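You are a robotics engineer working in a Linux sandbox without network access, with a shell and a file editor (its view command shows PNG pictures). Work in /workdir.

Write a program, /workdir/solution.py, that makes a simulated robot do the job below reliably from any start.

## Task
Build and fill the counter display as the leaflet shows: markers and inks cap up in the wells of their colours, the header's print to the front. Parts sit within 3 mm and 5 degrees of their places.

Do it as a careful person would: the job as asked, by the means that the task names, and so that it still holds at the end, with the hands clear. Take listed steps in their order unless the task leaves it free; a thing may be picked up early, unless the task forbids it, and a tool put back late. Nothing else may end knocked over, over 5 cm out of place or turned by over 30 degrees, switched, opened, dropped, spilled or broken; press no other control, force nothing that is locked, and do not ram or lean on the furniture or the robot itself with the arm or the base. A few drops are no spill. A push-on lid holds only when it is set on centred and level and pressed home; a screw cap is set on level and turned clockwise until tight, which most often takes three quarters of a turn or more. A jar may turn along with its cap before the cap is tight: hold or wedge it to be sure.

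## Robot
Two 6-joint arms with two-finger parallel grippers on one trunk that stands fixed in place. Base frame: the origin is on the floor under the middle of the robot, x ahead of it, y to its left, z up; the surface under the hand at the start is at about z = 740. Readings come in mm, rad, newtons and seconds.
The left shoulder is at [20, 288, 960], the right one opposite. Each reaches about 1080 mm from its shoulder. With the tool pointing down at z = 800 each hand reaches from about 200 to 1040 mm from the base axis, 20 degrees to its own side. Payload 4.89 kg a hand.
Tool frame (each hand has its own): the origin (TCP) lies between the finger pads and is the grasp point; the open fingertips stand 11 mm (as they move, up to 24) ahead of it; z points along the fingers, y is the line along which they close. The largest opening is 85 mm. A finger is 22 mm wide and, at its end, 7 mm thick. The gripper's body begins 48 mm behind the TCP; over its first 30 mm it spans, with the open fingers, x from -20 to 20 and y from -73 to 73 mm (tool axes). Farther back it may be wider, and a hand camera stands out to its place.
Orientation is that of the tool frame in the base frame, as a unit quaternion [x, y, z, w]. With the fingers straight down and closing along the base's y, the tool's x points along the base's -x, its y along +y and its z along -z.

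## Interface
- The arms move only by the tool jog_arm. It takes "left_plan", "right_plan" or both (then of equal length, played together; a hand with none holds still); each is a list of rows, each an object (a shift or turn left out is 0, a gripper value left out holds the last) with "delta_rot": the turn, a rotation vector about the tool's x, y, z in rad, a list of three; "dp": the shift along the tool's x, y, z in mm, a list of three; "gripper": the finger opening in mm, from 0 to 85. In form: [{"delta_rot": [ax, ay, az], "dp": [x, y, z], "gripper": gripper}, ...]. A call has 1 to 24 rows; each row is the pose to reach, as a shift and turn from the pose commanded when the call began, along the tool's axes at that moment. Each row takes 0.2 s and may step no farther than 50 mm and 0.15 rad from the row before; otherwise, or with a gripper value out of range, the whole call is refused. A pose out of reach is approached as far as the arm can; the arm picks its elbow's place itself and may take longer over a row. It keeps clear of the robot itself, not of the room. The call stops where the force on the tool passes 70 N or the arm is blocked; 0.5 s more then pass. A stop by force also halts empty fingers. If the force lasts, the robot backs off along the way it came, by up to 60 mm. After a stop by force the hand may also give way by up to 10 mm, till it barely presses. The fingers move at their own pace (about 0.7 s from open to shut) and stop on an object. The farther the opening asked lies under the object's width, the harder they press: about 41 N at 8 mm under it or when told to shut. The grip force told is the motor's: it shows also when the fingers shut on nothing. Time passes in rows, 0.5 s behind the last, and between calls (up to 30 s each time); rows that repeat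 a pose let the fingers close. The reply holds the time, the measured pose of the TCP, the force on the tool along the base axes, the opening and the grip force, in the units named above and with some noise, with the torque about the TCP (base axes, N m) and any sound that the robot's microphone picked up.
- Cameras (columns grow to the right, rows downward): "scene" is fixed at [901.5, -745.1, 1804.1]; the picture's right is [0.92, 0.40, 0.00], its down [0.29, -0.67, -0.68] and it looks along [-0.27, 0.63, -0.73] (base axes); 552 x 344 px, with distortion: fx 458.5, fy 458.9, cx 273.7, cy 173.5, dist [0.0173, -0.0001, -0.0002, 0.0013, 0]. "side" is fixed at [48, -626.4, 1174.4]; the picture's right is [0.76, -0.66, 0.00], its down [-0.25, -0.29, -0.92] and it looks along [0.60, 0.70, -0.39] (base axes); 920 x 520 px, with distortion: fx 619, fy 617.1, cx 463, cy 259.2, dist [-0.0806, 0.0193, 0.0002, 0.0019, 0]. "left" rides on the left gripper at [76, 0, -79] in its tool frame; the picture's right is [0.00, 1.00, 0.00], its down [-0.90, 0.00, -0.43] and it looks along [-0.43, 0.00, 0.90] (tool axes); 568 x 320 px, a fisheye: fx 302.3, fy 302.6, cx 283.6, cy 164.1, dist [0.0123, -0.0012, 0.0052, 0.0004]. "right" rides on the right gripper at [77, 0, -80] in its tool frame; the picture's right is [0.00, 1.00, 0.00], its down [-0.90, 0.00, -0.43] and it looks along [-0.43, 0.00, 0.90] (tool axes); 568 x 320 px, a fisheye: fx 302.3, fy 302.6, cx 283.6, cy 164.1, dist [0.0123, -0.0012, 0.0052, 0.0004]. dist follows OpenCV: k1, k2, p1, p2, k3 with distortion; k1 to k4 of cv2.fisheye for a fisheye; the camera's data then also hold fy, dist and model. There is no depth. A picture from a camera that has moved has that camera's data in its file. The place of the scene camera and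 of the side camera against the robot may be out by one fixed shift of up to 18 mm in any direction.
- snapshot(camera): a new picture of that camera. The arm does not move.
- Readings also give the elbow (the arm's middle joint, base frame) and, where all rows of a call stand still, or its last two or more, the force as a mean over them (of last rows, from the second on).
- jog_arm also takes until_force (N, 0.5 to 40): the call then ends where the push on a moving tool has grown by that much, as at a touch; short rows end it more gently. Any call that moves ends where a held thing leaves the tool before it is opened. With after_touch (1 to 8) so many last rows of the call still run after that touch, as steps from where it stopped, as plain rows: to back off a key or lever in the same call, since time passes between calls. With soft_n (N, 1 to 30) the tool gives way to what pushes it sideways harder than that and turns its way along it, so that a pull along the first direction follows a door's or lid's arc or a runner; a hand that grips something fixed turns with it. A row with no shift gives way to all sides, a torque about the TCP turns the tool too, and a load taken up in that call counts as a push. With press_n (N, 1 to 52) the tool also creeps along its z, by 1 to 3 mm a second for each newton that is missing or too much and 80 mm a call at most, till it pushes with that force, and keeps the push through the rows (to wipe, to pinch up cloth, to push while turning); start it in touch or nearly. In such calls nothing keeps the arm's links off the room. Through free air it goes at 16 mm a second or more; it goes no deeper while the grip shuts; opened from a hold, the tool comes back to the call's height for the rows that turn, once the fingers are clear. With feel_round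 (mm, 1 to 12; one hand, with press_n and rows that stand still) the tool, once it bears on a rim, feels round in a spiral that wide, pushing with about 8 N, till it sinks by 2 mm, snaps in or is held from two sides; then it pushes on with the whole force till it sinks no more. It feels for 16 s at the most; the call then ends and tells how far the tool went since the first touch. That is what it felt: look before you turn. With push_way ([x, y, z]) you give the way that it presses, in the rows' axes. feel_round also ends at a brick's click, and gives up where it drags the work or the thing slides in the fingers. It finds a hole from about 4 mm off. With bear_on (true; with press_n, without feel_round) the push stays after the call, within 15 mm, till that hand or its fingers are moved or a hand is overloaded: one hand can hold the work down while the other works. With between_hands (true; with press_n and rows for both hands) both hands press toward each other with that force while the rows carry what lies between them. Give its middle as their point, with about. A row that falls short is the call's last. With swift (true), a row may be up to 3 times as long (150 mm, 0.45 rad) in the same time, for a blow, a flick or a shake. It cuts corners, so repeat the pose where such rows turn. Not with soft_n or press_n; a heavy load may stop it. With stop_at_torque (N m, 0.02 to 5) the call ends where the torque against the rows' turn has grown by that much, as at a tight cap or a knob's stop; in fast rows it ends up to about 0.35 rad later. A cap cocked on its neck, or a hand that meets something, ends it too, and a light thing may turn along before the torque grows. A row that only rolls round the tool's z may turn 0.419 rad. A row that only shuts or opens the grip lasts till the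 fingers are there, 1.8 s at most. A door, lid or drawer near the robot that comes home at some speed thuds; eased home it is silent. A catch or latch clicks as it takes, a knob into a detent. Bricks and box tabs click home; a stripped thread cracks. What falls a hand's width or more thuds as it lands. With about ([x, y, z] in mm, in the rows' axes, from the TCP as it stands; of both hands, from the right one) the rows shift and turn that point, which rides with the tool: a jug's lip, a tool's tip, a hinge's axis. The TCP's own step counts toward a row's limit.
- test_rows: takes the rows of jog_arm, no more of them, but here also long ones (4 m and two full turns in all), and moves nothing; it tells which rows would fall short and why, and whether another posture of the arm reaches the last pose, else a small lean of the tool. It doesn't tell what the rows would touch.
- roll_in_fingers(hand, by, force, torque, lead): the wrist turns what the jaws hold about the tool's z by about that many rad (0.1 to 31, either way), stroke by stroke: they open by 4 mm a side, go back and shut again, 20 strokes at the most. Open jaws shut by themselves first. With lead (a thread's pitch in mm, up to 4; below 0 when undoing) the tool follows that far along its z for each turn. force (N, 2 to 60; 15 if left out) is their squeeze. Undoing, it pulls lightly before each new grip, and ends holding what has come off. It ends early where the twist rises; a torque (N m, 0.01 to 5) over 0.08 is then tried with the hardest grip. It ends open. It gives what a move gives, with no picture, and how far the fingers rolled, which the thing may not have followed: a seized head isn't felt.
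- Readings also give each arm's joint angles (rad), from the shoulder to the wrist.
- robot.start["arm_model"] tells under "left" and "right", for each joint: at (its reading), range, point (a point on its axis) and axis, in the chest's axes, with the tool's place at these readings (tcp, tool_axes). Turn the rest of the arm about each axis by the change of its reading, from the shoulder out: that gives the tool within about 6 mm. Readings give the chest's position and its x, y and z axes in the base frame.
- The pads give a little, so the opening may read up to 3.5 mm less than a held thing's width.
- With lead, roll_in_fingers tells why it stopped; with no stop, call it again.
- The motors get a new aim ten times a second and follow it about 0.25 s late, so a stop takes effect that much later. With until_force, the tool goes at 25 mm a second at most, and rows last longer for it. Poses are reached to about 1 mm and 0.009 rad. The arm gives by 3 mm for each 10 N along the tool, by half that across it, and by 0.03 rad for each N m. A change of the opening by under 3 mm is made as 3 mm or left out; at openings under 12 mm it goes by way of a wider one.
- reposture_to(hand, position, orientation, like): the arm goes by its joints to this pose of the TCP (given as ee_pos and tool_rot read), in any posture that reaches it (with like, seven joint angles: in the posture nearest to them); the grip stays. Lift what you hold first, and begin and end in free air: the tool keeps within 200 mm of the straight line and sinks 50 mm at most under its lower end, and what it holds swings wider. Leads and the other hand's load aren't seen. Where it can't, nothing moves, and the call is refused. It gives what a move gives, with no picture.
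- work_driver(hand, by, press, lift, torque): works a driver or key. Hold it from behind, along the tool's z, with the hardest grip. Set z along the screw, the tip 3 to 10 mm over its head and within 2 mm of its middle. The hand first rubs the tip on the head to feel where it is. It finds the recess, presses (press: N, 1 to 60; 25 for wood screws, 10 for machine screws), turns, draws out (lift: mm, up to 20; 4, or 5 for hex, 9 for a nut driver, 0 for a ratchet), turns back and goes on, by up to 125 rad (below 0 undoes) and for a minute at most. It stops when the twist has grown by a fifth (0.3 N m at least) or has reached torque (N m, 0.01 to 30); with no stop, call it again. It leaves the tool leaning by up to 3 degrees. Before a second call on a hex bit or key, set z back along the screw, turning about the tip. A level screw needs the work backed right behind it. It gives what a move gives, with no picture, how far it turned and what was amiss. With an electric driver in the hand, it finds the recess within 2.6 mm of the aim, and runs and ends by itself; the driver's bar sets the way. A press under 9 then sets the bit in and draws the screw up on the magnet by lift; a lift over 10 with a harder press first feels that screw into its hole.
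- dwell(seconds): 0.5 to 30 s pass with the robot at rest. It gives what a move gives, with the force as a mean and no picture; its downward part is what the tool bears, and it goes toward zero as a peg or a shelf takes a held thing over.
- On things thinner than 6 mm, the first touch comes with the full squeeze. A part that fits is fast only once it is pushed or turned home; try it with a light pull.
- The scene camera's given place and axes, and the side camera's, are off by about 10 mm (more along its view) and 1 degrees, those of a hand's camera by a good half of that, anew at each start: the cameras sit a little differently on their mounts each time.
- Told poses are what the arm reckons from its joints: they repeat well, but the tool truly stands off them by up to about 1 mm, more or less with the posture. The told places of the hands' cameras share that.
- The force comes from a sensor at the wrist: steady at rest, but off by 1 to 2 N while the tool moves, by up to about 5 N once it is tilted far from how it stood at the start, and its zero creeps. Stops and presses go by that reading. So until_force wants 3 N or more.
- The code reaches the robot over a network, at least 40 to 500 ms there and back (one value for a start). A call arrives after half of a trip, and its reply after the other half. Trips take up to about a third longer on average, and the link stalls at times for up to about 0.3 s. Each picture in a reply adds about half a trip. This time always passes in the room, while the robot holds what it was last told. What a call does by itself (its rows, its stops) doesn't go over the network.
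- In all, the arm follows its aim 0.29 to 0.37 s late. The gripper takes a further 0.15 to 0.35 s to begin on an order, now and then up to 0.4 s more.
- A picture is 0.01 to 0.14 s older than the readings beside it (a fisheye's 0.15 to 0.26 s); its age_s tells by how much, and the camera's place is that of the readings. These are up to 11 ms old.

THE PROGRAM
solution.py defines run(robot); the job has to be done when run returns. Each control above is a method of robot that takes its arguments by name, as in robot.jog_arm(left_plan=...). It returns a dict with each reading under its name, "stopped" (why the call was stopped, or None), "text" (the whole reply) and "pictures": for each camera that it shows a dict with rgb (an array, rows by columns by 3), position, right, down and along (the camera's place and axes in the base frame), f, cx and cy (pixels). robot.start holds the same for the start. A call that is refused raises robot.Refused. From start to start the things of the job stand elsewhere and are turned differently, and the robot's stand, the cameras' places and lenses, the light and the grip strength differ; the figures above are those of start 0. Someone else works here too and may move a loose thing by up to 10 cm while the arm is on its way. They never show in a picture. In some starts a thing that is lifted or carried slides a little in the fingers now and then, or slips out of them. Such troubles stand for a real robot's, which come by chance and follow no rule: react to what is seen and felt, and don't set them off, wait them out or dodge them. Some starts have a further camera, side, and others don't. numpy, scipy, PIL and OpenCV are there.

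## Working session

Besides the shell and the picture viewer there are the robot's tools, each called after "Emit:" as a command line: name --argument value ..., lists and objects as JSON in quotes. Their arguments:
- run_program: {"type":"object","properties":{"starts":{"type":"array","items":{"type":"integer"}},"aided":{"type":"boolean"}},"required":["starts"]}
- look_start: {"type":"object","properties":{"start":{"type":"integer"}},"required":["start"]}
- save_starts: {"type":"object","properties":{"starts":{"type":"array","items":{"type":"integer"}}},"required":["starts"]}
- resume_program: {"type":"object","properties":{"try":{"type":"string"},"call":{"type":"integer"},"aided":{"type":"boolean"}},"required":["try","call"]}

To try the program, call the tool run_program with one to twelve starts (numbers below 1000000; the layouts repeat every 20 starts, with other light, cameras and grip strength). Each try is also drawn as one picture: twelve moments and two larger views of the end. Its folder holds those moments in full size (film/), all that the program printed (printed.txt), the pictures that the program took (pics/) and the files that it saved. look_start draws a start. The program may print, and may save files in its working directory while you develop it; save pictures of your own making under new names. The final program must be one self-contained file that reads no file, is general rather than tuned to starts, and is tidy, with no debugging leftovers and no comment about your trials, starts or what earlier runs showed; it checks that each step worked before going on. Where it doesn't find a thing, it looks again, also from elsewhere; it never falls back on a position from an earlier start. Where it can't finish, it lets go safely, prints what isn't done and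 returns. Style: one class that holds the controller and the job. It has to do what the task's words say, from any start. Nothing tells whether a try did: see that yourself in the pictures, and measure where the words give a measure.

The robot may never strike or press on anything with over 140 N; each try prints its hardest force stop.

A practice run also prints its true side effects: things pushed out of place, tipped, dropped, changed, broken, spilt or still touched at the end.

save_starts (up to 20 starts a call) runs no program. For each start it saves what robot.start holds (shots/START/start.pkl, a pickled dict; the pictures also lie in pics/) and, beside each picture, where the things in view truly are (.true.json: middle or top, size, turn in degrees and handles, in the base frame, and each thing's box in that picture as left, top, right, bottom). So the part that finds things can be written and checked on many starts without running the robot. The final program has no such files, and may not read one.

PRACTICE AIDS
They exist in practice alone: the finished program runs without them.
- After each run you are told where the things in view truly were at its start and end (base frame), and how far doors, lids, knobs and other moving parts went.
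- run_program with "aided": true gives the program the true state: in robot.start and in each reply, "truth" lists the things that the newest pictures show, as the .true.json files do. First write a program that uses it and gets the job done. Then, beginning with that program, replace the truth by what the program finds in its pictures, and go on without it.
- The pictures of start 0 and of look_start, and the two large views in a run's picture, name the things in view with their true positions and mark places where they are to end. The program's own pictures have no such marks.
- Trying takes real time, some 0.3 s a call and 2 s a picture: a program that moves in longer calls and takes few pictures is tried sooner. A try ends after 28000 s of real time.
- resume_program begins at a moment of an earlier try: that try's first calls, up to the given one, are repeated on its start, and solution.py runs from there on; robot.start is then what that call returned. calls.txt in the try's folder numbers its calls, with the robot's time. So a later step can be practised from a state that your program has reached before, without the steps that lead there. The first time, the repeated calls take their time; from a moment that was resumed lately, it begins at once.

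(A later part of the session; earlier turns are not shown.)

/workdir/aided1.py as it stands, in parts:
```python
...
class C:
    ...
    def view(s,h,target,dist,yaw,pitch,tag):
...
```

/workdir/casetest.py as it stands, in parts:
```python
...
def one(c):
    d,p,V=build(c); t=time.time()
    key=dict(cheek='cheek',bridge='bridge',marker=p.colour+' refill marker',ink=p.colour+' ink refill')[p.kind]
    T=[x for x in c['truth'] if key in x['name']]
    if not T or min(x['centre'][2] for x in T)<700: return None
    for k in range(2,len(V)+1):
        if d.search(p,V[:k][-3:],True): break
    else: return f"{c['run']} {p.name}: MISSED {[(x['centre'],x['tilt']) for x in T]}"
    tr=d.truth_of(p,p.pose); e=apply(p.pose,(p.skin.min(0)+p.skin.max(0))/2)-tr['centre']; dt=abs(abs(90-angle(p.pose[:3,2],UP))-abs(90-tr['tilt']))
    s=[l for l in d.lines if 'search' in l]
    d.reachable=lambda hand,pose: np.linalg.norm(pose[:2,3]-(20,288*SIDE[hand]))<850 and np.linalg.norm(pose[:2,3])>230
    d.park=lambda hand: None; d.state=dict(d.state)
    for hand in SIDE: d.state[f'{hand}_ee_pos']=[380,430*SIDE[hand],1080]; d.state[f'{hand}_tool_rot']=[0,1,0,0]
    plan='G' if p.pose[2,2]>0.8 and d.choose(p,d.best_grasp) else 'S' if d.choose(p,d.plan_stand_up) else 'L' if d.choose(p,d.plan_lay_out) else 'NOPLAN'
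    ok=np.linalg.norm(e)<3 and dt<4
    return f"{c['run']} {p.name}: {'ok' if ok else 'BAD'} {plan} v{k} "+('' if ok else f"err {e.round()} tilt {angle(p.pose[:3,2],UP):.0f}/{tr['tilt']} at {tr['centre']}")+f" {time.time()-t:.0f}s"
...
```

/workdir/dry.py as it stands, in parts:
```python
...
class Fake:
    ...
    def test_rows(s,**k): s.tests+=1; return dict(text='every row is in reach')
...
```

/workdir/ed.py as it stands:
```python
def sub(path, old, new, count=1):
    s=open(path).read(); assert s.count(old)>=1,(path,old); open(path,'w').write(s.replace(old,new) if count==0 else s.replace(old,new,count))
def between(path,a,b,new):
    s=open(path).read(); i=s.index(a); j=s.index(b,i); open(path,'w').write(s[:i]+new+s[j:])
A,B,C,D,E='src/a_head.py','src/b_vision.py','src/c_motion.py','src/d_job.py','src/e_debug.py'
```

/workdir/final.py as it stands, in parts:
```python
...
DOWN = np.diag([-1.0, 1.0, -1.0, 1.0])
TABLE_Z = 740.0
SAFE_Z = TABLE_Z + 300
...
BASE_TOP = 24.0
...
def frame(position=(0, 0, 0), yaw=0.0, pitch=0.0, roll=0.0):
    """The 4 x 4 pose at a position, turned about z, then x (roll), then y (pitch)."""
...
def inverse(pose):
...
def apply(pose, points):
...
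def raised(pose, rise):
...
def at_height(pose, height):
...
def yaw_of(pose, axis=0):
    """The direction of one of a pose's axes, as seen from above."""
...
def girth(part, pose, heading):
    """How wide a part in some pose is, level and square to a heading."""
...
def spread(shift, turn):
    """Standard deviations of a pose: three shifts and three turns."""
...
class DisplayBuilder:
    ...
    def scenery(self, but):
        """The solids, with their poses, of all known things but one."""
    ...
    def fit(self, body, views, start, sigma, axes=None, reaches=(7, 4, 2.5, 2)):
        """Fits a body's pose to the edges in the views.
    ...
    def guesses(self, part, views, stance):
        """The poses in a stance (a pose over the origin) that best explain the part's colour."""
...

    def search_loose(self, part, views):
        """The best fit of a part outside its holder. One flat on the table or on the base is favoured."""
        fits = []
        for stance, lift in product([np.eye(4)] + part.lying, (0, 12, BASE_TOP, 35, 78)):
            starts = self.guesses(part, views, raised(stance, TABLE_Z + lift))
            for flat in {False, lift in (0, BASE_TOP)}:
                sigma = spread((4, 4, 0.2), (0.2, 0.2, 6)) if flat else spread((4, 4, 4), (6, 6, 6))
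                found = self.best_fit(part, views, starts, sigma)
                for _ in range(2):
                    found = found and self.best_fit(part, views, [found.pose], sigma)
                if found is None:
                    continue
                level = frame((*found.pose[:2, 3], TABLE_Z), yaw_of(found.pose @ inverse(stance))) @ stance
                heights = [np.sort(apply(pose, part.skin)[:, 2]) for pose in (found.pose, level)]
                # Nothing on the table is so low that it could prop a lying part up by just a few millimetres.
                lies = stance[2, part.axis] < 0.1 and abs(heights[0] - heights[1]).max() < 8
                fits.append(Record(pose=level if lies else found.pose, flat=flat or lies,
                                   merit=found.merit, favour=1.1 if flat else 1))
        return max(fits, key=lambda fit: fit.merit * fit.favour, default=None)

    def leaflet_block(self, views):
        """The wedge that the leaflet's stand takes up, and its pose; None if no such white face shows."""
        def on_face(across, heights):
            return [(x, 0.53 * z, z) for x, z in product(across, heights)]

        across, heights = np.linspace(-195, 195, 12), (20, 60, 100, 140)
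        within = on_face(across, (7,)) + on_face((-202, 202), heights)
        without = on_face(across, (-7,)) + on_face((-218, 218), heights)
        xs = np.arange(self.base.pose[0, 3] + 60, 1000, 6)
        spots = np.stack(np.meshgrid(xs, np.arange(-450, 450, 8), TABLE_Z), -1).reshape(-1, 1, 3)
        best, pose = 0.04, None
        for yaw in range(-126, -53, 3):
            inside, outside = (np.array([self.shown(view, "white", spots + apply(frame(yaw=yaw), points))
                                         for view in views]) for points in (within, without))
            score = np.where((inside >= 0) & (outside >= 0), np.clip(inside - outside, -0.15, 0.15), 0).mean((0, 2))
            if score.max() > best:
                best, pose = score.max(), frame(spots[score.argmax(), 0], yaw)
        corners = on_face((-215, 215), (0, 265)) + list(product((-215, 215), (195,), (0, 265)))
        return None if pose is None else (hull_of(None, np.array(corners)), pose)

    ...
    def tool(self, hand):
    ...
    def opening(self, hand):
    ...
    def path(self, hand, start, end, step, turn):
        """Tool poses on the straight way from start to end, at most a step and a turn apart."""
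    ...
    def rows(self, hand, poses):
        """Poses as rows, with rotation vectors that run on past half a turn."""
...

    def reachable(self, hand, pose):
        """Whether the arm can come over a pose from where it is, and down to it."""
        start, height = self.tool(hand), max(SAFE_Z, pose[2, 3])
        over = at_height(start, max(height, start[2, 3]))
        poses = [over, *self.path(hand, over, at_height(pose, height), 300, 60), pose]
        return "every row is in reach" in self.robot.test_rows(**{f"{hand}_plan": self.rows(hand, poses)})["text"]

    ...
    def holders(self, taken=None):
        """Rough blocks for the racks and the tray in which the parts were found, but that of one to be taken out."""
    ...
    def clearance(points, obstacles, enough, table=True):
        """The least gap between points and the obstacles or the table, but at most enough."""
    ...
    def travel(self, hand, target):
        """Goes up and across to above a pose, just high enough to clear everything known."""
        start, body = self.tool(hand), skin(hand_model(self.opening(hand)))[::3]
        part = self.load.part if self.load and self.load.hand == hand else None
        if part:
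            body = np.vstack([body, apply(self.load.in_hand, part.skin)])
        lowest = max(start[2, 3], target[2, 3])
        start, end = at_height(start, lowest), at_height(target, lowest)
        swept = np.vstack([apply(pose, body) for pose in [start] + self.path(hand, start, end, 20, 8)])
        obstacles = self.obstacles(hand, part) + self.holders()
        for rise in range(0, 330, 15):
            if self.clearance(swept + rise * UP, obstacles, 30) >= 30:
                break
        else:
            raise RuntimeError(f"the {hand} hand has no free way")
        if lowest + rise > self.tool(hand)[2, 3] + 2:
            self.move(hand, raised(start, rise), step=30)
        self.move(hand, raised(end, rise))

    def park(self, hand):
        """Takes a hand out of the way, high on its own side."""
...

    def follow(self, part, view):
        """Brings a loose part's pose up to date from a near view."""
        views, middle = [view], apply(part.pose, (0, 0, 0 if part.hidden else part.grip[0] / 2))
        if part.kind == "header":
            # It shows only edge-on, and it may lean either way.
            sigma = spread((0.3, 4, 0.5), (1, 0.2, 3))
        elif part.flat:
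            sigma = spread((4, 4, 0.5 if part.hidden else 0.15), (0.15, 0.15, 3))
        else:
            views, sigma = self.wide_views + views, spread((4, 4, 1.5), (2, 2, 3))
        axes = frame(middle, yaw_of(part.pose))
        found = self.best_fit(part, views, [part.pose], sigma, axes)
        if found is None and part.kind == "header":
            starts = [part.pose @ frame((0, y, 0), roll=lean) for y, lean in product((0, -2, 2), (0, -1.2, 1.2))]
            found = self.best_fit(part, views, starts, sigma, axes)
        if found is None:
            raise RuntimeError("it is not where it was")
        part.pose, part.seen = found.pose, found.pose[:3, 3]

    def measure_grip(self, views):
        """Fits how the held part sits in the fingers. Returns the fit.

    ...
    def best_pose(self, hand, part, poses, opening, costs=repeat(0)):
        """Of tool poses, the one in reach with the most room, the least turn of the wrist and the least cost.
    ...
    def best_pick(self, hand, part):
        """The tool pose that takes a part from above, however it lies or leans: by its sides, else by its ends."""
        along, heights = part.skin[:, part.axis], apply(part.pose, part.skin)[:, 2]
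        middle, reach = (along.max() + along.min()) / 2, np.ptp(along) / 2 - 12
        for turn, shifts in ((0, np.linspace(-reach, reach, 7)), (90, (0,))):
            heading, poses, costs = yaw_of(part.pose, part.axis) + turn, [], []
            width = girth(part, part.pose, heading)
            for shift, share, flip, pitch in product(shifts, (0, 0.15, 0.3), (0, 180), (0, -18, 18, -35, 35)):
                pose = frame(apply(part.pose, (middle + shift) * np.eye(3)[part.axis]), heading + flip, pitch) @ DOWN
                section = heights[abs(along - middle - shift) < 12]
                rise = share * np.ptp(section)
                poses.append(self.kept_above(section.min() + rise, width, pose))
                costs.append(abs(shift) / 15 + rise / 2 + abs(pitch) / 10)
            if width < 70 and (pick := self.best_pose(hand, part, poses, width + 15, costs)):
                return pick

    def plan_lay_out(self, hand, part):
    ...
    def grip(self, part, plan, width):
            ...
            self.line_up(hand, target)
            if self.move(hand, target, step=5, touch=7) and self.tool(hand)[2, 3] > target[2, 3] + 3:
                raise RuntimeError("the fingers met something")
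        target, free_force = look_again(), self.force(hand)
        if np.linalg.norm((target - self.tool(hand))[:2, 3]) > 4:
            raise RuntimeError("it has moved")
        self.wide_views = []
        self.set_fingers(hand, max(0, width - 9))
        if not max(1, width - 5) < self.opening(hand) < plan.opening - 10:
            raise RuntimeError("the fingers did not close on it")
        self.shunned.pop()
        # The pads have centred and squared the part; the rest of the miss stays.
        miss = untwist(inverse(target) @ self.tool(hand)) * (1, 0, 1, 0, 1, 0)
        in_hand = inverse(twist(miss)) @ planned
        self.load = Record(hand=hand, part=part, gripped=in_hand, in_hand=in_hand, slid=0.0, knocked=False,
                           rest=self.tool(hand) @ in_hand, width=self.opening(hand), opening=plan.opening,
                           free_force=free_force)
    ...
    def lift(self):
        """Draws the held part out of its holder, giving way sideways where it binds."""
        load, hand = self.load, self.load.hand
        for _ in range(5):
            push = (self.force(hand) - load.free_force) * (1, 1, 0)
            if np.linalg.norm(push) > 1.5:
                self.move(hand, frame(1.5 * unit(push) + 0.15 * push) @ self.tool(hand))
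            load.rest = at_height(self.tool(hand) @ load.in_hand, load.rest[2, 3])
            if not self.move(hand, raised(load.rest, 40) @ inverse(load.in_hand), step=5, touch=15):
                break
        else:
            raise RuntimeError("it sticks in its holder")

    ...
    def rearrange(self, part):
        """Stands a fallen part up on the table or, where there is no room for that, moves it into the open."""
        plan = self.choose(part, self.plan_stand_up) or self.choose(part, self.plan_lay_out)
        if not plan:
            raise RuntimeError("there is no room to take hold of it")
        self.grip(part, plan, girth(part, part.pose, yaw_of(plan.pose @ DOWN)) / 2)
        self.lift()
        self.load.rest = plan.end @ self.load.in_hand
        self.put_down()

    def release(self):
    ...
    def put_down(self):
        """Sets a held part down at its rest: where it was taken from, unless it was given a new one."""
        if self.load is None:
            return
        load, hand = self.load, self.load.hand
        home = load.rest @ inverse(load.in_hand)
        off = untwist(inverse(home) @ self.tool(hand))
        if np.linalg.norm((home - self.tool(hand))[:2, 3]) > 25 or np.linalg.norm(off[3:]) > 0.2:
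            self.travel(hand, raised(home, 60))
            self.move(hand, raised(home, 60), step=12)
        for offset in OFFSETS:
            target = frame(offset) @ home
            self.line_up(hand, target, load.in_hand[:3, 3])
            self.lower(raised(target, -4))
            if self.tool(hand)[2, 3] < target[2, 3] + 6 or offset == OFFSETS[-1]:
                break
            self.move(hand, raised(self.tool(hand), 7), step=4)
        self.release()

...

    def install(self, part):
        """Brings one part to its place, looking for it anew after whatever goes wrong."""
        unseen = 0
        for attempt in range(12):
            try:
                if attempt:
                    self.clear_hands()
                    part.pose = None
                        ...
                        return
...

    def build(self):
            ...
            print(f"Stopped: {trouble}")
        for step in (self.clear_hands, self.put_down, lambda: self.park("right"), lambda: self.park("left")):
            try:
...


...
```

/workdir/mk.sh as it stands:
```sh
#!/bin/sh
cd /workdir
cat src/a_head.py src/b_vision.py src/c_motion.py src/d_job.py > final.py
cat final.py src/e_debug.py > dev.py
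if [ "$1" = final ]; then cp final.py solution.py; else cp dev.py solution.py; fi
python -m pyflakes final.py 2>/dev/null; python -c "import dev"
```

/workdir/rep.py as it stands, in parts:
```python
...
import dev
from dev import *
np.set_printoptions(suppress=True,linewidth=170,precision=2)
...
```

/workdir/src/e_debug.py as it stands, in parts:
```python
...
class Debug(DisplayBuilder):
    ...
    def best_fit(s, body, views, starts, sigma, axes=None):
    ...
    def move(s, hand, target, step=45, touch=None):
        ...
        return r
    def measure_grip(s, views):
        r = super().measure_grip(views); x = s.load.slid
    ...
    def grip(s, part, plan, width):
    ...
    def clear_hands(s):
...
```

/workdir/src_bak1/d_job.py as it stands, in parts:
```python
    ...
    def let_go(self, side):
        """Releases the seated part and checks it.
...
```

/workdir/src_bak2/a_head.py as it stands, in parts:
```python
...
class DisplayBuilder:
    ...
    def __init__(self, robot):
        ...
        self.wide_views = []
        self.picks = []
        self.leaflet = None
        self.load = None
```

```bash
cd /workdir && for r in 1032 1033 1034 1035 1036 1037 1038 1039; do echo 026_start$r; done | xargs -P2 -n1 python mkcases.py 2>&1 | grep -v "replay ends" | cut -c1-14 | tr '\n' ' '; python - <<'E'
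from ed import *
# 1. travel checks reach
between(C,'    def reachable','    def jog','''    def in_reach(self, hand, poses):
        return "every row is in reach" in self.robot.test_rows(**{f"{hand}_plan": self.rows(hand, poses)})["text"]

    def reachable(self, hand, pose):
        """Whether the arm can come over a pose from where it is, and down to it."""
        start, height = self.tool(hand), max(SAFE_Z, pose[2, 3])
        over = at_height(start, max(height, start[2, 3]))
        return self.in_reach(hand, [over, *self.path(hand, over, at_height(pose, height), 300, 60), pose])

''')
sub(C,'''            raise RuntimeError(f"the {hand} hand has no free way")
''','''            raise RuntimeError(f"the {hand} hand has no free way")
        # Near the shoulder, the elbow folds to its end unless the hand goes higher.
        way = [start] + self.path(hand, start, end, 100, 25)
        rise = next((higher for higher in range(rise, rise + 240, 60)
                     if self.in_reach(hand, [raised(pose, higher) for pose in way])), rise)
''')
# 2. let go
sub(D,'''    def install(self, part):''','''    def let_go(self):
        """Lowers a part that is still held straight down until it bears, and releases it."""
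        if self.load:
            self.move(self.load.hand, at_height(self.tool(self.load.hand), TABLE_Z), step=5, touch=7)
            self.release()
            self.clear_hands()

    def install(self, part):''')
sub(D,"(self.clear_hands, self.put_down, lambda","(self.clear_hands, self.let_go, lambda")
sub(D,'''        if self.load is None:
            return
        load, hand = self.load, self.load.hand
        home =''','''        load, hand = self.load, self.load.hand
        home =''')
# 3. local girth
sub(D,'''        self.grip(part, plan, girth(part, part.pose, yaw_of(plan.pose @ DOWN)) / 2)
''','''        points = apply(inverse(plan.pose) @ part.pose, part.skin)
        self.grip(part, plan, np.ptp(points[abs(points[:, 0]) < 7, 1]))
''')
sub(D,"< self.opening(hand) < plan.opening - 10:","< self.opening(hand) < plan.opening - 4:")
# 4, 5. stances
between(B,'    def search_loose','    def leaflet_block','''    def search_loose(self, part, views):
        """The best fit of a part outside its holder. One flat on the table or on the base is favoured."""
        stances = [(raised(pose, lift), lift in (0, BASE_TOP))
                   for pose, lift in product([np.eye(4)] + part.lying, (0, 12, BASE_TOP, 35, 78))]
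        leaning = [frame(pitch=pitch) @ pose for pose, pitch in product(part.lying[:1], (-60, -38, -18, 18))]
        stances += [(raised(pose, -apply(pose, part.skin)[:, 2].min()), False) for pose in leaning or [frame(roll=28)]]
        fits = []
        for stance, level in stances:
            starts = self.guesses(part, views, raised(stance, TABLE_Z))
            for flat in {False, level}:
                sigma = spread((4, 4, 0.3), (0.2, 0.2, 6)) if flat else spread((4, 4, 4), (6, 6, 6))
                found = self.best_fit(part, views, starts, sigma)
                for _ in range(2):
                    found = found and self.best_fit(part, views, [found.pose], sigma)
                if found:
                    fits.append(Record(**vars(found), flat=flat))
        best = max(fits, key=lambda fit: fit.merit * (1.1 if fit.flat else 1), default=None)
        return best and self.settle(part, best)

    def settle(self, part, fit):
        """Lays a fit flat on the table if it is nearly so and nothing is near that could prop the part up."""
        for stance in part.lying or [np.eye(4)]:
            flat = frame((*fit.pose[:2, 3], TABLE_Z), yaw_of(fit.pose @ inverse(stance))) @ stance
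            points = apply(flat, part.skin)
            if (abs(np.sort(apply(fit.pose, part.skin)[:, 2]) - np.sort(points[:, 2])).max() < 12
                    and self.clearance(points, self.holders() + self.scenery(part), 1, False) > 0):
                return Record(pose=flat, merit=fit.merit, flat=True)
        return fit

''')
between(D,'    def follow','    def measure_grip','''    def follow(self, part, view):
        """Brings a loose part's pose up to date from a near view."""
        axes = frame(apply(part.pose, (0, 0, 0 if part.hidden else part.grip[0] / 2)), yaw_of(part.pose))
        if part.kind == "header":
            # It shows only edge-on, and it may lean either way.
            sigma = spread((0.3, 4, 0.5), (1, 0.2, 3))
            starts = [part.pose @ frame((0, y, 0), roll=lean) for y, lean in product((0, -2, 2), (0, -1.2, 1.2))]
            found = (self.best_fit(part, [view], starts[:1], sigma, axes)
                     or self.best_fit(part, [view], starts, sigma, axes))
        else:
            sigma = spread((4, 4, 0.5 if part.hidden else 0.15), (0.15, 0.15, 3))
            found = part.flat and self.best_fit(part, [view], [part.pose], sigma, axes)
            if not found and not part.hidden:
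                starts = [part.pose, raised(part.pose, 4)]
                found = self.best_fit(part, self.wide_views + [view], starts, spread((4, 4, 1.5), (2, 2, 3)), axes)
                part.flat = False
        if not found:
            raise RuntimeError("it is not where it was")
        part.pose, part.seen = found.pose, found.pose[:3, 3]

''')
# 6. best pick
sub(D,'''        for turn, shifts in ((0, np.linspace(-reach, reach, 7)), (90, (0,))):''','''        picks = []
        for turn, shifts in ((0, np.linspace(-reach, reach, 7)), (90, (0,))):''')
sub(D,"costs.append(abs(shift) / 15 + rise / 2 + abs(pitch) / 10)","costs.append(turn / 9 + abs(shift) / 15 + rise / 2 + abs(pitch) / 10)")
sub(D,'''            if width < 70 and (pick := self.best_pose(hand, part, poses, width + 15, costs)):
                return pick
''','''            if width < 80:
                picks.append(self.best_pose(hand, part, poses, min(85, width + 15), costs))
        return min(filter(None, picks), key=lambda pick: pick.cost, default=None)
''')
sub(D,"by its sides, else by its ends.","by its sides or by its ends.")
E
./mk.sh; sed -i 's/ok=np.linalg.norm(e)<3 and dt<4/ok=np.linalg.norm(e)<4.5 and dt<5/' casetest.py; (python casetest.py > ct.txt 2>&1 &) ; sleep 240; wc -l ct.txt
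```

```text
026_start1033  026_start1032  026_start1034  026_start1035  026_start1036  026_start1037  026_start1038  026_start1039  5 ct.txt
```

```bash
cd /workdir && while pgrep -f casetest.py >/dev/null; do sleep 10; done; wc -l ct.txt; grep -c ": ok [GSL]" ct.txt; grep -v ": ok [GSL]" ct.txt | sed 's/ v2//; s/ [0-9]*s$//; s/\.0//g' | cut -c1-130
```

```text
5 ct.txt
0
Traceback (most recent call last):
  File "/workdir/casetest.py", line 40, in <module>
    if r: print(r.replace('_start',' '),flush=True)
          ~~~~~^^^^^^^^^^^^^^^^^^^^^^^^^^^^^^^^^^^^
TypeError: print() got an unexpected keyword argument 'flush'
```

```bash
cd /workdir && sed -i 's/^from dev import \*$/from dev import *\nfrom builtins import print/' rep.py && python casetest.py > ct.txt 2>&1; wc -l ct.txt; grep -c ": ok [GSL]" ct.txt; grep -v ": ok [GSL]" ct.txt | sed 's/ v2//; s/ [0-9]*s$//; s/\.0//g' | cut -c1-130
```

```text
Still running in the background as job /tmp/bash_jobs.1000/0253d3a20db8 (pid 2999).
```

```bash
cd /workdir; ls; cat /tmp/bash_jobs.1000/0253d3a20db8/rc 2>/dev/null; wc -l ct.txt; grep -v ": ok [GSL]" ct.txt | head -50
```

```text
aided1.py
blk.py
cal.py
calls.py
casetest.py
check.py
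ct.txt
d1.txt
d2.txt
dev.py
dry.py
e1.py
e2.py
e3.py
e4.py
e5.py
e6.py
e7.py
ed.py
ev.py
exp_feel.py
exp_h.py
explore_base.py
final.py
fitlib.py
he2_b.npy
he2_rb.npy
he_b.npy
he_rb.npy
hl.py
hs.py
hsv.py
inittest.py
lm.py
m.png
m2.png
meas.py
mk.sh
mkcases.py
mont.py
o1.txt
o2.txt
off.py
old_match.txt
ov.py
pics
plantest.py
pm.py
pmm.py
probes.py
rep.py
runs
sb.py
sh_h.txt
sh_i.txt
sh_k.txt
sh_m.txt
shape.py
shots
slips.py
snap.log
snapfit.py
solution.py
src
src_bak1
src_bak2
src_bak_024
start0
summ.py
t1.py
t2.py
t3.py
t4.py
t5.py
tb.py
tc.py
tc2.pkl
tc2.py
tf.py
tl.py
vis.py
57 ct.txt
016 138 first cheek: BAD L v2 err [4. 3. 0.] tilt 90/90 at [326.0, -20.0, 743.0] 29s
017 116 bridge: BAD L v2 err [ 2. -2. -1.] tilt 30/22 at [434.0, 240.0, 752.0] 16s
017 119 first cheek: ok NOPLAN v2  27s
017 133 second cheek: BAD L v2 err [ 3. -1. -4.] tilt 109/112 at [614.0, -129.0, 790.0] 23s
023 1004 blue marker: BAD L v2 err [-1.  1. -5.] tilt 93/97 at [298.0, -337.0, 757.0] 16s
023 1014 second cheek: ok NOPLAN v2  25s
023 1015 bridge: BAD L v2 err [ 2. -0.  1.] tilt 36/28 at [466.0, 259.0, 754.0] 14s
023 1016 bridge: BAD L v2 err [-1. -3. -1.] tilt 14/172 at [426.0, 244.0, 761.0] 16s
025 1032 first cheek: BAD L v2 err [-2. -1.  2.] tilt 101/106 at [520.0, 343.0, 754.0] 27s
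```

```bash
cd /workdir; wc -l src/*.py; cat mk.sh; cat src/a_head.py; cat src/e_debug.py
```

```text
  281 src/a_head.py
  414 src/b_vision.py
  156 src/c_motion.py
  614 src/d_job.py
  142 src/e_debug.py
 1607 total
#!/bin/sh
cd /workdir
cat src/a_head.py src/b_vision.py src/c_motion.py src/d_job.py > final.py
cat final.py src/e_debug.py > dev.py
if [ "$1" = final ]; then cp final.py solution.py; else cp dev.py solution.py; fi
python -m pyflakes final.py 2>/dev/null; python -c "import dev"
"""Builds and fills the marker counter display.

The leaflet's order is: two cheeks, the bridge, six markers, three inks, the header.
Every part has a small solid model. Parts are found by their colours in the hand cameras'
pictures, and their poses are then fitted to the edges seen there. A held part and the base
are fitted in the same picture before the part is lowered until it touches.
Lengths are in mm and angles in degrees, but for rotation vectors.
"""
from itertools import product, repeat
from types import SimpleNamespace as Record

import cv2
import numpy as np
from scipy.optimize import least_squares
from scipy.spatial import ConvexHull
from scipy.spatial.transform import Rotation

SIDE = dict(left=1, right=-1)
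OTHER = dict(left="right", right="left")
UP = np.array([0.0, 0.0, 1.0])
DOWN = np.diag([-1.0, 1.0, -1.0, 1.0])
TABLE_Z = 740.0
SAFE_Z = TABLE_Z + 300

# The display, in the frame of its base; its front is toward -y.
BASE_TOP = 24.0
WELL_FLOOR = 6.0
BRIDGE_SEAT = 72.0
MARKER_WELLS = dict(black=-85, blue=-51, green=-17, orange=17, red=51, purple=85)
INK_WELLS = dict(black=-60, blue=0, red=60)

# Sideways shifts with which a part is tried in an opening.
OFFSETS = ((0, 0, 0), (1.7, 0, 0), (-1.7, 0, 0), (0, 1.7, 0), (0, -1.7, 0), (3.2, 0, 0), (-3.2, 0, 0))

# Weights of red, green, blue and of the least of them, whose sum is higher inside a thing of that colour.
CONTRAST = dict(
    white=(0, 0, 0, 1), black=(-0.34, -0.33, -0.33, 0), teal=(-1, 0.5, 0.5, 0),
    red=(1, -0.5, -0.5, 0), green=(-0.5, 1, -0.5, 0), blue=(-0.8, -0.2, 1, 0),
    orange=(0.8, 0.2, -1, 0), purple=(0.4, -1, 0.6, 0))
# Middle and half width of each colour's hue.
HUES = dict(teal=(187, 13), red=(1, 12), green=(138, 16), blue=(214, 14),
            orange=(27, 10), purple=(279, 24))


# ---------------------------------------------------------------- poses

def frame(position=(0, 0, 0), yaw=0.0, pitch=0.0, roll=0.0):
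    """The 4 x 4 pose at a position, turned about z, then x (roll), then y (pitch)."""
    pose = np.eye(4)
    pose[:3, :3] = Rotation.from_euler("ZXY", [yaw, roll, pitch], degrees=True).as_matrix()
    pose[:3, 3] = position
    return pose


def twist(step):
    """The pose given by a shift and a rotation vector (rad)."""
    pose = np.eye(4)
    pose[:3, :3] = Rotation.from_rotvec(step[3:]).as_matrix()
    pose[:3, 3] = step[:3]
    return pose


def untwist(pose):
    return np.r_[pose[:3, 3], Rotation.from_matrix(pose[:3, :3]).as_rotvec()]


def inverse(pose):
    back = np.eye(4)
    back[:3, :3] = pose[:3, :3].T
    back[:3, 3] = -pose[:3, :3].T @ pose[:3, 3]
    return back


def apply(pose, points):
    return np.asarray(points, float) @ pose[:3, :3].T + pose[:3, 3]


def raised(pose, rise):
    pose = pose.copy()
    pose[2, 3] += rise
    return pose


def at_height(pose, height):
    return raised(pose, height - pose[2, 3])


def unit(vectors):
    return vectors / (np.linalg.norm(vectors, axis=-1, keepdims=True) + 1e-12)


def angle(a, b):
    return np.degrees(np.arccos(np.clip(unit(a) @ unit(b), -1, 1)))


def wrap(degrees):
    return (degrees + 180) % 360 - 180


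def yaw_of(pose, axis=0):
    """The direction of one of a pose's axes, as seen from above."""
    return np.degrees(np.arctan2(pose[1, axis], pose[0, axis]))


def spun(part, pose, direction):
    """A round part's pose, turned about its axis until its y lies along a direction."""
    x, y = direction @ pose[:3, :2]
    return pose @ frame(yaw=np.degrees(np.arctan2(-x, y))) if part.round else pose


def girth(part, pose, heading):
    """How wide a part in some pose is, level and square to a heading."""
    return np.ptp(apply(pose, part.skin) @ frame(yaw=heading)[:3, 1])


def spread(shift, turn):
    """Standard deviations of a pose: three shifts and three turns."""
    return np.r_[shift, np.radians(turn)]


# ---------------------------------------------------------------- models

def outline(half_x, half_y=None):
    """Corners of a rectangle, or of a circle if only a radius is given."""
    if half_y is None:
        turns = np.linspace(0, 2 * np.pi, 24, endpoint=False)
        return 1.006 * half_x * np.c_[np.cos(turns), np.sin(turns)]
    return np.array([(1, 1), (-1, 1), (-1, -1), (1, -1)]) * [half_x, half_y]


def solid(colour, *sections, at=(0, 0)):
    """A convex solid through level sections (z, radius) or (z, half x, half y)."""
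    return hull_of(colour, np.vstack([np.c_[outline(*size) + at, np.full(len(outline(*size)), z)]
                                      for z, *size in sections]))


def hull_of(colour, corners):
    hull = ConvexHull(corners)
    middle = (corners.min(0) + corners.max(0)) / 2
    return Record(colour=colour, corners=corners, facets=corners[hull.simplices], middle=middle,
                  planes=np.unique(hull.equations.round(5), axis=0),
                  radius=np.linalg.norm(corners - middle, axis=1).max())


def mark(colour, place, *size, hole=False):
    """A printed patch of a colour, or a hole in that colour, on the face z = 0 of place."""
    flat = outline(*size)
    return Record(colour=colour, hole=hole, facing=place[:3, 2],
                  corners=apply(place, np.c_[flat, np.zeros(len(flat))]))


def distance(piece, points):
    """How far points lie outside a solid (a lower bound); below zero inside it."""
    return (points @ piece.planes[:, :3].T + piece.planes[:, 3]).max(-1)


def skin(solids):
    """The corners of solids, and points some 8 mm apart along their edges."""
    facets = np.vstack([piece.facets for piece in solids])
    points = np.linspace(facets, np.roll(facets, 1, axis=1), 24).reshape(-1, 3)
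    sparse = points[np.unique(points // 8, axis=0, return_index=True)[1]]
    return np.vstack([sparse] + [piece.corners for piece in solids])


def probes(solids, colour):
    """Points inside the solids of a colour, in a shell around all solids, and inside the other solids."""
    corners = np.vstack([piece.corners for piece in solids])
    cloud = np.random.default_rng(0).uniform(corners.min(0) - 9, corners.max(0) + 9, (4000, 3))
    gaps = np.array([distance(piece, cloud) for piece in solids])
    inside = gaps[[piece.colour == colour for piece in solids]].min(0)
    return cloud[inside < -1][:64], cloud[abs(gaps.min(0) - 7) < 2][:64], cloud[(gaps.min(0) < -1) & (inside > 1)][:16]


def hand_model(opening):
    """The gripper's body, the wrist, the camera and then the fingers, in the tool frame."""
    tip = 24 - 13 * (opening / 85) ** 2.5
    solids = [solid(None, (-78, 20, 48), (-48, 20, 48)),
              solid(None, (-142, 44), (-78, 44)),
              solid(None, (-290, 60), (-142, 52)),
              solid(None, (-115, 28, 24), (-70, 28, 24), at=(70, 0))]
    pad = [(11.5, y, tip + z) for y, z in ((0, 0), (7.5, 0), (0, -38), (11, -38))]
    link = [(12, 0, tip - 36), (12, 13, tip - 36), (20, 31, tip - 47), (20, 31, -66), (20, 0, -66)]
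    for side, profile in product((-1, 1), (pad, link)):
        solids.append(hull_of(None, np.array([(x * k, side * (opening / 2 + y), z)
                                              for (x, y, z), k in product(profile, (-1, 1))])))
    return solids


def base_model():
    marks = [mark("white", frame((0, 0, BASE_TOP)), 130, 70)]
    marks += [mark(c, frame((x, 10, BASE_TOP)), 14.4) for c, x in MARKER_WELLS.items()]
    marks += [mark(c, frame((x, -40, BASE_TOP)), 20.4) for c, x in INK_WELLS.items()]
    marks += [mark("white", frame((x, 10, BASE_TOP)), 3.25, 25.3, hole=True) for x in (-114, 114)]
    marks += [mark("white", frame((0, 56, BASE_TOP)), 80.4, 2.3, hole=True)]
    return Record(solids=[solid("white", (0, 130, 70), (BASE_TOP, 130, 70))], marks=marks,
                  pose=None, hidden=0)


def part_model(name, colour, solids, goal, marks=(), coloured=None, **facts):
    """A part, with its origin in the middle of its foot and its goal in the base's frame.

    hand: the hand on whose side it is laid out; rest: its foot's height over the table there;
    holder: half sizes and height of what it stands in; lying: its poses when it has fallen over;
    spins: the turns about its z that leave it the same; rims: its heights over its seat where it
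    enters an opening; grip: height, yaws and favoured pitch of the tool on it; width, opening: of
    that grip.
    """
    return Record(name=name, colour=colour, solids=solids, marks=marks, goal=goal, skin=skin(solids),
                  coloured=coloured or solids, probes=probes(coloured or solids, colour),
                  axis=int(np.ptp(skin(solids), axis=0).argmax()), round=len(facts["spins"]) > 2,
                  pose=None, seen=None, home=None, hidden=0, flat=True, placed=False, **facts)


def cheek_model(name, x):
    solids = [solid("teal", (0, 23.8, 1.8), (3, 25, 3), (66, 25, 3)),
              solid("teal", (66, 14, 3), (73.6, 14, 3), (78, 12, 1.5))]
    return part_model(name, "teal", solids, frame((x, 10, WELL_FLOOR), 90), kind="cheek",
                      hand="left", rest=4, holder=(45, 25, 22),
                      lying=[frame((0, 0, 3), 90, roll=90), frame((0, 0, 25), pitch=90)],
                      spins=(0, 180), rims=(18,), grip=(56, (90,), -10), width=50, opening=64)


def bridge_model():
    marks = [mark("teal", frame((x, 0, 6)), 10, hole=True) for x in MARKER_WELLS.values()]
    marks += [mark("teal", frame((x, 0, 6)), 3.7, 14.7, hole=True) for x in (-114, 114)]
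    solids = [solid("teal", (0, 128, 24), (6, 128, 24))]
    return part_model("bridge", "teal", solids, frame((0, 10, BRIDGE_SEAT)), marks, kind="bridge",
                      hand="left", rest=16, holder=(90, 30, 14), lying=[],
                      spins=(0, 180), rims=(12,), grip=(12, (0,), 0), width=48, opening=64)


def marker_model(colour, x):
    solids = [solid(colour, (0, 8.1), (3, 9.1), (91.3, 9.1)),
              solid("white", (91.3, 9.1), (97.3, 9.1)),
              solid(colour, (97.3, 9.3), (130, 8.7), (134.7, 7.4))]
    return part_model(f"{colour} marker", colour, solids, frame((x, 10, WELL_FLOOR)), kind="marker",
                      hand="right", rest=4, holder=(35, 35, 36), lying=[frame((0, 0, 9.2), pitch=90)],
                      spins=range(0, 360, 15), rims=(18, 72), grip=(116, (0,), 0), width=18.6, opening=34)


def ink_model(colour, x):
    solids = [solid(colour, (0, 14.2), (3, 15), (20.4, 15)),
              solid("white", (20.4, 15.2), (42.3, 15.2)),
              solid(colour, (42.3, 15), (45.4, 15), (52.4, 8.9)),
              solid(colour, (52.4, 8.9), (66, 8.9))]
    return part_model(f"{colour} ink", colour, solids, frame((x, -40, WELL_FLOOR)), kind="ink",
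                      hand="right", rest=4, holder=(40, 40, 12), lying=[frame((0, 0, 15), pitch=90)],
                      spins=range(0, 360, 5), rims=(18,), grip=(52, (0,), -15), width=30, opening=46)


def header_model():
    marks = [mark("teal", frame((0, -2, 174.5), roll=90), 85.2, 19.9)]
    marks += [mark(colour, frame(((i - 2.5) * 31.5, -2, 144.6), roll=90), 15.75, 6.6)
              for i, colour in enumerate(MARKER_WELLS)]
    solids = [solid("white", (0, 78, 1), (3, 80, 2), (18, 80, 2)),
              solid("white", (18, 100, 2), (167.5, 100, 2), (194.5, 91.6, 2), (200, 84.4, 2))]
    banner = [solid("teal", (154.6, 85, 2), (194.4, 85, 2))]
    return part_model("header", "teal", solids, frame((0, 56, WELL_FLOOR)), marks, banner, kind="header",
                      hand="left", rest=4, holder=(85, 25, 22), lying=[],
                      spins=(0,), rims=(18,), grip=(182, (0, 180), 0), width=4, opening=34)


class DisplayBuilder:
    """Sees, plans and moves. A step that goes wrong raises RuntimeError and is tried again."""

    def __init__(self, robot):
        self.robot = robot
        self.state = robot.start
        self.base = base_model()
        self.parts = [cheek_model("first cheek", -114), cheek_model("second cheek", 114), bridge_model(),
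                      *(marker_model(*well) for well in MARKER_WELLS.items()),
                      *(ink_model(*well) for well in INK_WELLS.items()), header_model()]
        self.camera = {hand: inverse(self.tool(hand)) @ self.told_pose(robot.start["pictures"][hand])
                       for hand in SIDE}
        self.mount = {hand: np.eye(4) for hand in SIDE}
        self.tint = {}
        self.wide_views = []
        self.shunned = []
        self.leaflet = None
        self.load = None



# ================================================================ development only
import pickle, time, traceback
BIAS = 0
DROPS = (0, 1, 9, 10, 11)
INSPECT = 0
ONLY = ('cheek', 'ink')

SAID = []


def print(*a):
    import builtins
    t = ' '.join(str(x) for x in a)
    if t not in SAID[-3:] and not (DROPS and ('slipped' in t and len(SAID) and SAID[-1].startswith('DROP') or t.startswith('Not done'))): builtins.print(t[:110])
    SAID.append(t)


class Recorder:
    def __init__(s, robot):
        s.r = robot; s.Refused = robot.Refused; s.start = robot.start; s.log = [('start', {}, s.pack(robot.start))]; s.truth = []
    def pack(s, r):
        r = {k: v for k, v in r.items() if k != 'text' or 'time_s' not in r}
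        r['pictures'] = {k: dict(p, rgb=cv2.imencode('.png', p['rgb'], [cv2.IMWRITE_PNG_COMPRESSION, 6])[1]) for k, p in r.get('pictures', {}).items() if k in SIDE}
        return r
    def __getattr__(s, name):
        def call(**kw):
            r = getattr(s.r, name)(**kw)
            if 'truth' in r: s.truth = r['truth']
            s.log.append((name, kw, s.pack(r))); return r
        return call


class Debug(DisplayBuilder):
    lines = []; biased = None; drops = {}; skip = (); notes = []
    def __init__(s, robot):
        super().__init__(robot); g = np.random.default_rng(int(robot.start['pictures']['left']['rgb'].sum()))
        s.drops = {s.parts[i].name: ('mid', g.uniform()) for i in (DROPS if isinstance(DROPS, tuple) else [g.choice(3), *g.choice(range(3, 9), 2, replace=False), g.choice(range(9, 12))] if DROPS else [])}
    def say(s, *a):
        s.lines.append(f"[{len(s.robot.log)} {s.state['time_s']:.0f}s] " + ' '.join(str(x) for x in a))
    def truth_of(s, part, pose):
        key = dict(cheek='cheek', bridge='bridge', header='header', marker=part.colour + ' refill marker', ink=part.colour + ' ink refill')[part.kind]
        c = apply(pose, (part.skin.min(0) + part.skin.max(0)) / 2)
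        return min([t for t in s.robot.truth if key in t['name']], key=lambda t: np.linalg.norm(c - t['centre']), default=None)
    def true_of(s, part, pose):
        t = s.truth_of(part, pose); c = apply(pose, (part.skin.min(0) + part.skin.max(0)) / 2)
        return f"err {(c - t['centre']).round(1)} tilt {angle(pose[:3, 2], UP):.1f}/{t['tilt']}" if t else ''
    def best_fit(s, body, views, starts, sigma, axes=None):
        r = super().best_fit(body, views, starts, sigma, axes)
        import sys
        who = sys._getframe(1).f_code.co_name
        if r is None and not who.startswith('search'):
            q = s.fit(body, views, starts[0], sigma, axes); s.say('  ', who, body.name, 'NONE', round(q.share, 2), q.count, s.has_colour(body, views, q.pose), s.true_of(body, starts[0]))
        elif r is not None: s.say('  ', who, body.name, len(starts), round(r.share, 2), r.count, s.true_of(body, r.pose))
        return r
    def fit_base(s, view, start, sigma):
        r = super().fit_base(view, start, sigma)
        s.say('   base', view.hand, round(r.share, 2), r.count, r.pose[:3, 3].round(1), round(yaw_of(r.pose), 1)); return r
    def move(s, hand, target, step=45, touch=None):
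        if s.load and s.load.hand == hand and s.load.part.name in s.drops:
            stage, k = s.drops[s.load.part.name]; now = s.tool(hand); way = (target - now)[:3, 3]
            up = target[2, 3] - (s.load.rest @ inverse(s.load.in_hand))[2, 3]; want = 15 + 70 * k
            if stage == 'lift' and up > want and way[2] > 2 or stage == 'mid' and np.linalg.norm(way[:2]) > 100:
                P = s.path(hand, now, target, 2, 8)
                super().move(hand, raised(target, want - up) if stage == 'lift' else P[int(len(P) * (0.15 + 0.6 * k))], step)
                part = s.load.part; del s.drops[part.name]; s.say('DROP', stage, s.tool(hand)[:3, 3].round())
                s.jog(hand, [dict(gripper=part.width + 8)] * 4); s.jog(hand, [dict(dp=[0, 0, 0])] * 8)
                print('DROP', part.name)
                s.jog(hand, [dict(gripper=max(0, part.width - 9))] * 5)
        if BIAS and (step, touch) in ((1.5, 6), (2.5, 13)) and s.tries == 0 and s.biased is not None: target = at_height(s.biased, target[2, 3]); s.biased = None
        r = super().move(hand, target, step, touch)
        if touch and (r or step < 3): s.say('  touch' if r else '  notouch', (s.tool(hand) - target)[:3, 3].round(1), s.state[hand + '_contact_force'], s.state['stopped'] if r and 'as was asked' not in s.state['stopped'] else '')
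        if (step, touch) in ((1.5, 6), (2.5, 13)): s.tries += 1
        return r
    def measure_grip(s, views):
        r = super().measure_grip(views); x = s.load.slid
        s.say('   slide', round(x, 1), untwist(s.load.in_hand)[:3].round(1), 'y', round(apply(s.load.in_hand, (0, 0, s.load.part.grip[0]))[1], 2))
        if abs(x) > 3 and f'slid{x:.0f}' not in s.notes: s.notes.append(f'slid{x:.0f}')
        return r
    def lift(s):
        p = (s.force(s.load.hand) - s.load.free_force).round(1); s.say('  push', p)
        if np.linalg.norm(p[:2]) > 1.5: s.notes.append(f'push{np.linalg.norm(p[:2]):.0f}')
        super().lift()
    def grip(s, part, plan, width):
        s.say('  grasp', plan.hand, s.coordinates(plan.hand, plan.pose).round(), round(plan.opening), 'part', part.pose[:3, 3].round(), part.pose[:3, 2].round(2), 'flat', part.flat); super().grip(part, plan, width)
    def rearrange(s, part):
        s.say('REARRANGE', part.name, s.true_of(part, part.pose)); super().rearrange(part)
    def plan_stand_up(s, hand, part):
        r = super().plan_stand_up(hand, part); s.say('  plan_stand_up', hand, r and s.coordinates(hand, r.end).round())
        if r: s.notes.append('standup')
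        return r
    def plan_lay_out(s, hand, part):
        t = time.process_time(); r = super().plan_lay_out(hand, part); s.say('  plan_lay_out', hand, r and s.coordinates(hand, r.end).round(), round(time.process_time() - t))
        if r: s.notes.append('layout')
        return r
    def install(s, part):
        if ONLY and part.kind not in ONLY or part.kind in s.skip: return
        s.say('INSTALL', part.name); s.tries = 0; s.notes = []
        if INSPECT and part.name[:4] in ('blac', 'blue', 'firs', 'brid', 'head', 'purp'): s.probe(part, 'empty')
        try: super().install(part)
        except RuntimeError as e:
            if not DROPS: raise
            if part.kind == 'cheek': s.skip = ('bridge',)
            print('GAVE UP', part.name); s.clear_hands(); return
        if INSPECT and part.name[:4] in ('blac', 'blue', 'firs', 'brid', 'head', 'purp'): s.probe(part, 'full')
        off = inverse(s.base.pose @ part.goal) @ part.pose
        s.say('DONE', part.name, s.tries, off[:3, 3].round(1), off[:2, 2].round(3) * 57)
        if s.tries > 1 or s.notes: print(part.name, 'tries', s.tries, *s.notes)
    def probe(s, part, what):
        keep = dict(vars(part)); part.seen = (s.base.pose @ part.goal)[:3, 3]; part.placed = False
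        if what == 'full': part.pose = None
        base = s.base.pose; s.say('PROBE', what, part.name); r = s.inspect(part); s.say('PROBED', what, part.name, r); vars(part).update(keep)
    def header_truth(s, part):
        s.snapshot(part.hand); T = s.robot.truth
        h = [t for t in T if 'header' in t['name']]; b = [t for t in T if 'base' in t['name']]
        if not (h and b): return 'no truth'
        y = s.base.pose[:3, 1]
        return f"{(np.array(h[0]['centre']) - b[0]['centre']) @ y - 56:.1f}mm"
    def check(s, part, cameras):
        r = super().check(part, cameras)
        if r and part.kind == 'header': s.notes.append(f'lean{(inverse(s.base.pose) @ part.pose)[1, 2] * 57.3:.1f}/{s.header_truth(part)}')
        return r
    def feel_for_opening(s, hand):
        a = s.tool(hand); t = s.state['time_s']; super().feel_for_opening(hand); m = (s.tool(hand) - a)[:3, 3].round(1)
        s.say('  feel', m, round(s.state['time_s'] - t), s.state[hand + '_contact_force'], (s.state['stopped'] or '')[28:90]); s.notes.append(f'feel{m[2]:.0f}')
    def line_up(s, hand, target, point=(0, 0, 0)):
        if BIAS and np.any(point) and s.tries == 0:
            t = np.random.default_rng(len(s.robot.log)).uniform(0, 6.3); target = frame((BIAS * np.cos(t), BIAS * np.sin(t), 0)) @ target; s.biased = target
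        super().line_up(hand, target, point)
    def clear_hands(s):
        import sys
        s.say('CLEAR'); super().clear_hands()


def run(robot):
    np.set_printoptions(suppress=True)
    r = Recorder(robot); d = Debug(r)
    try: d.build()
    except Exception: print('CRASH', traceback.format_exc()[-420:])
    finally:
        pickle.dump(r.log, open('log.pkl', 'wb')); open('trace.txt', 'w').write('\n'.join(d.lines) + '\n')
```

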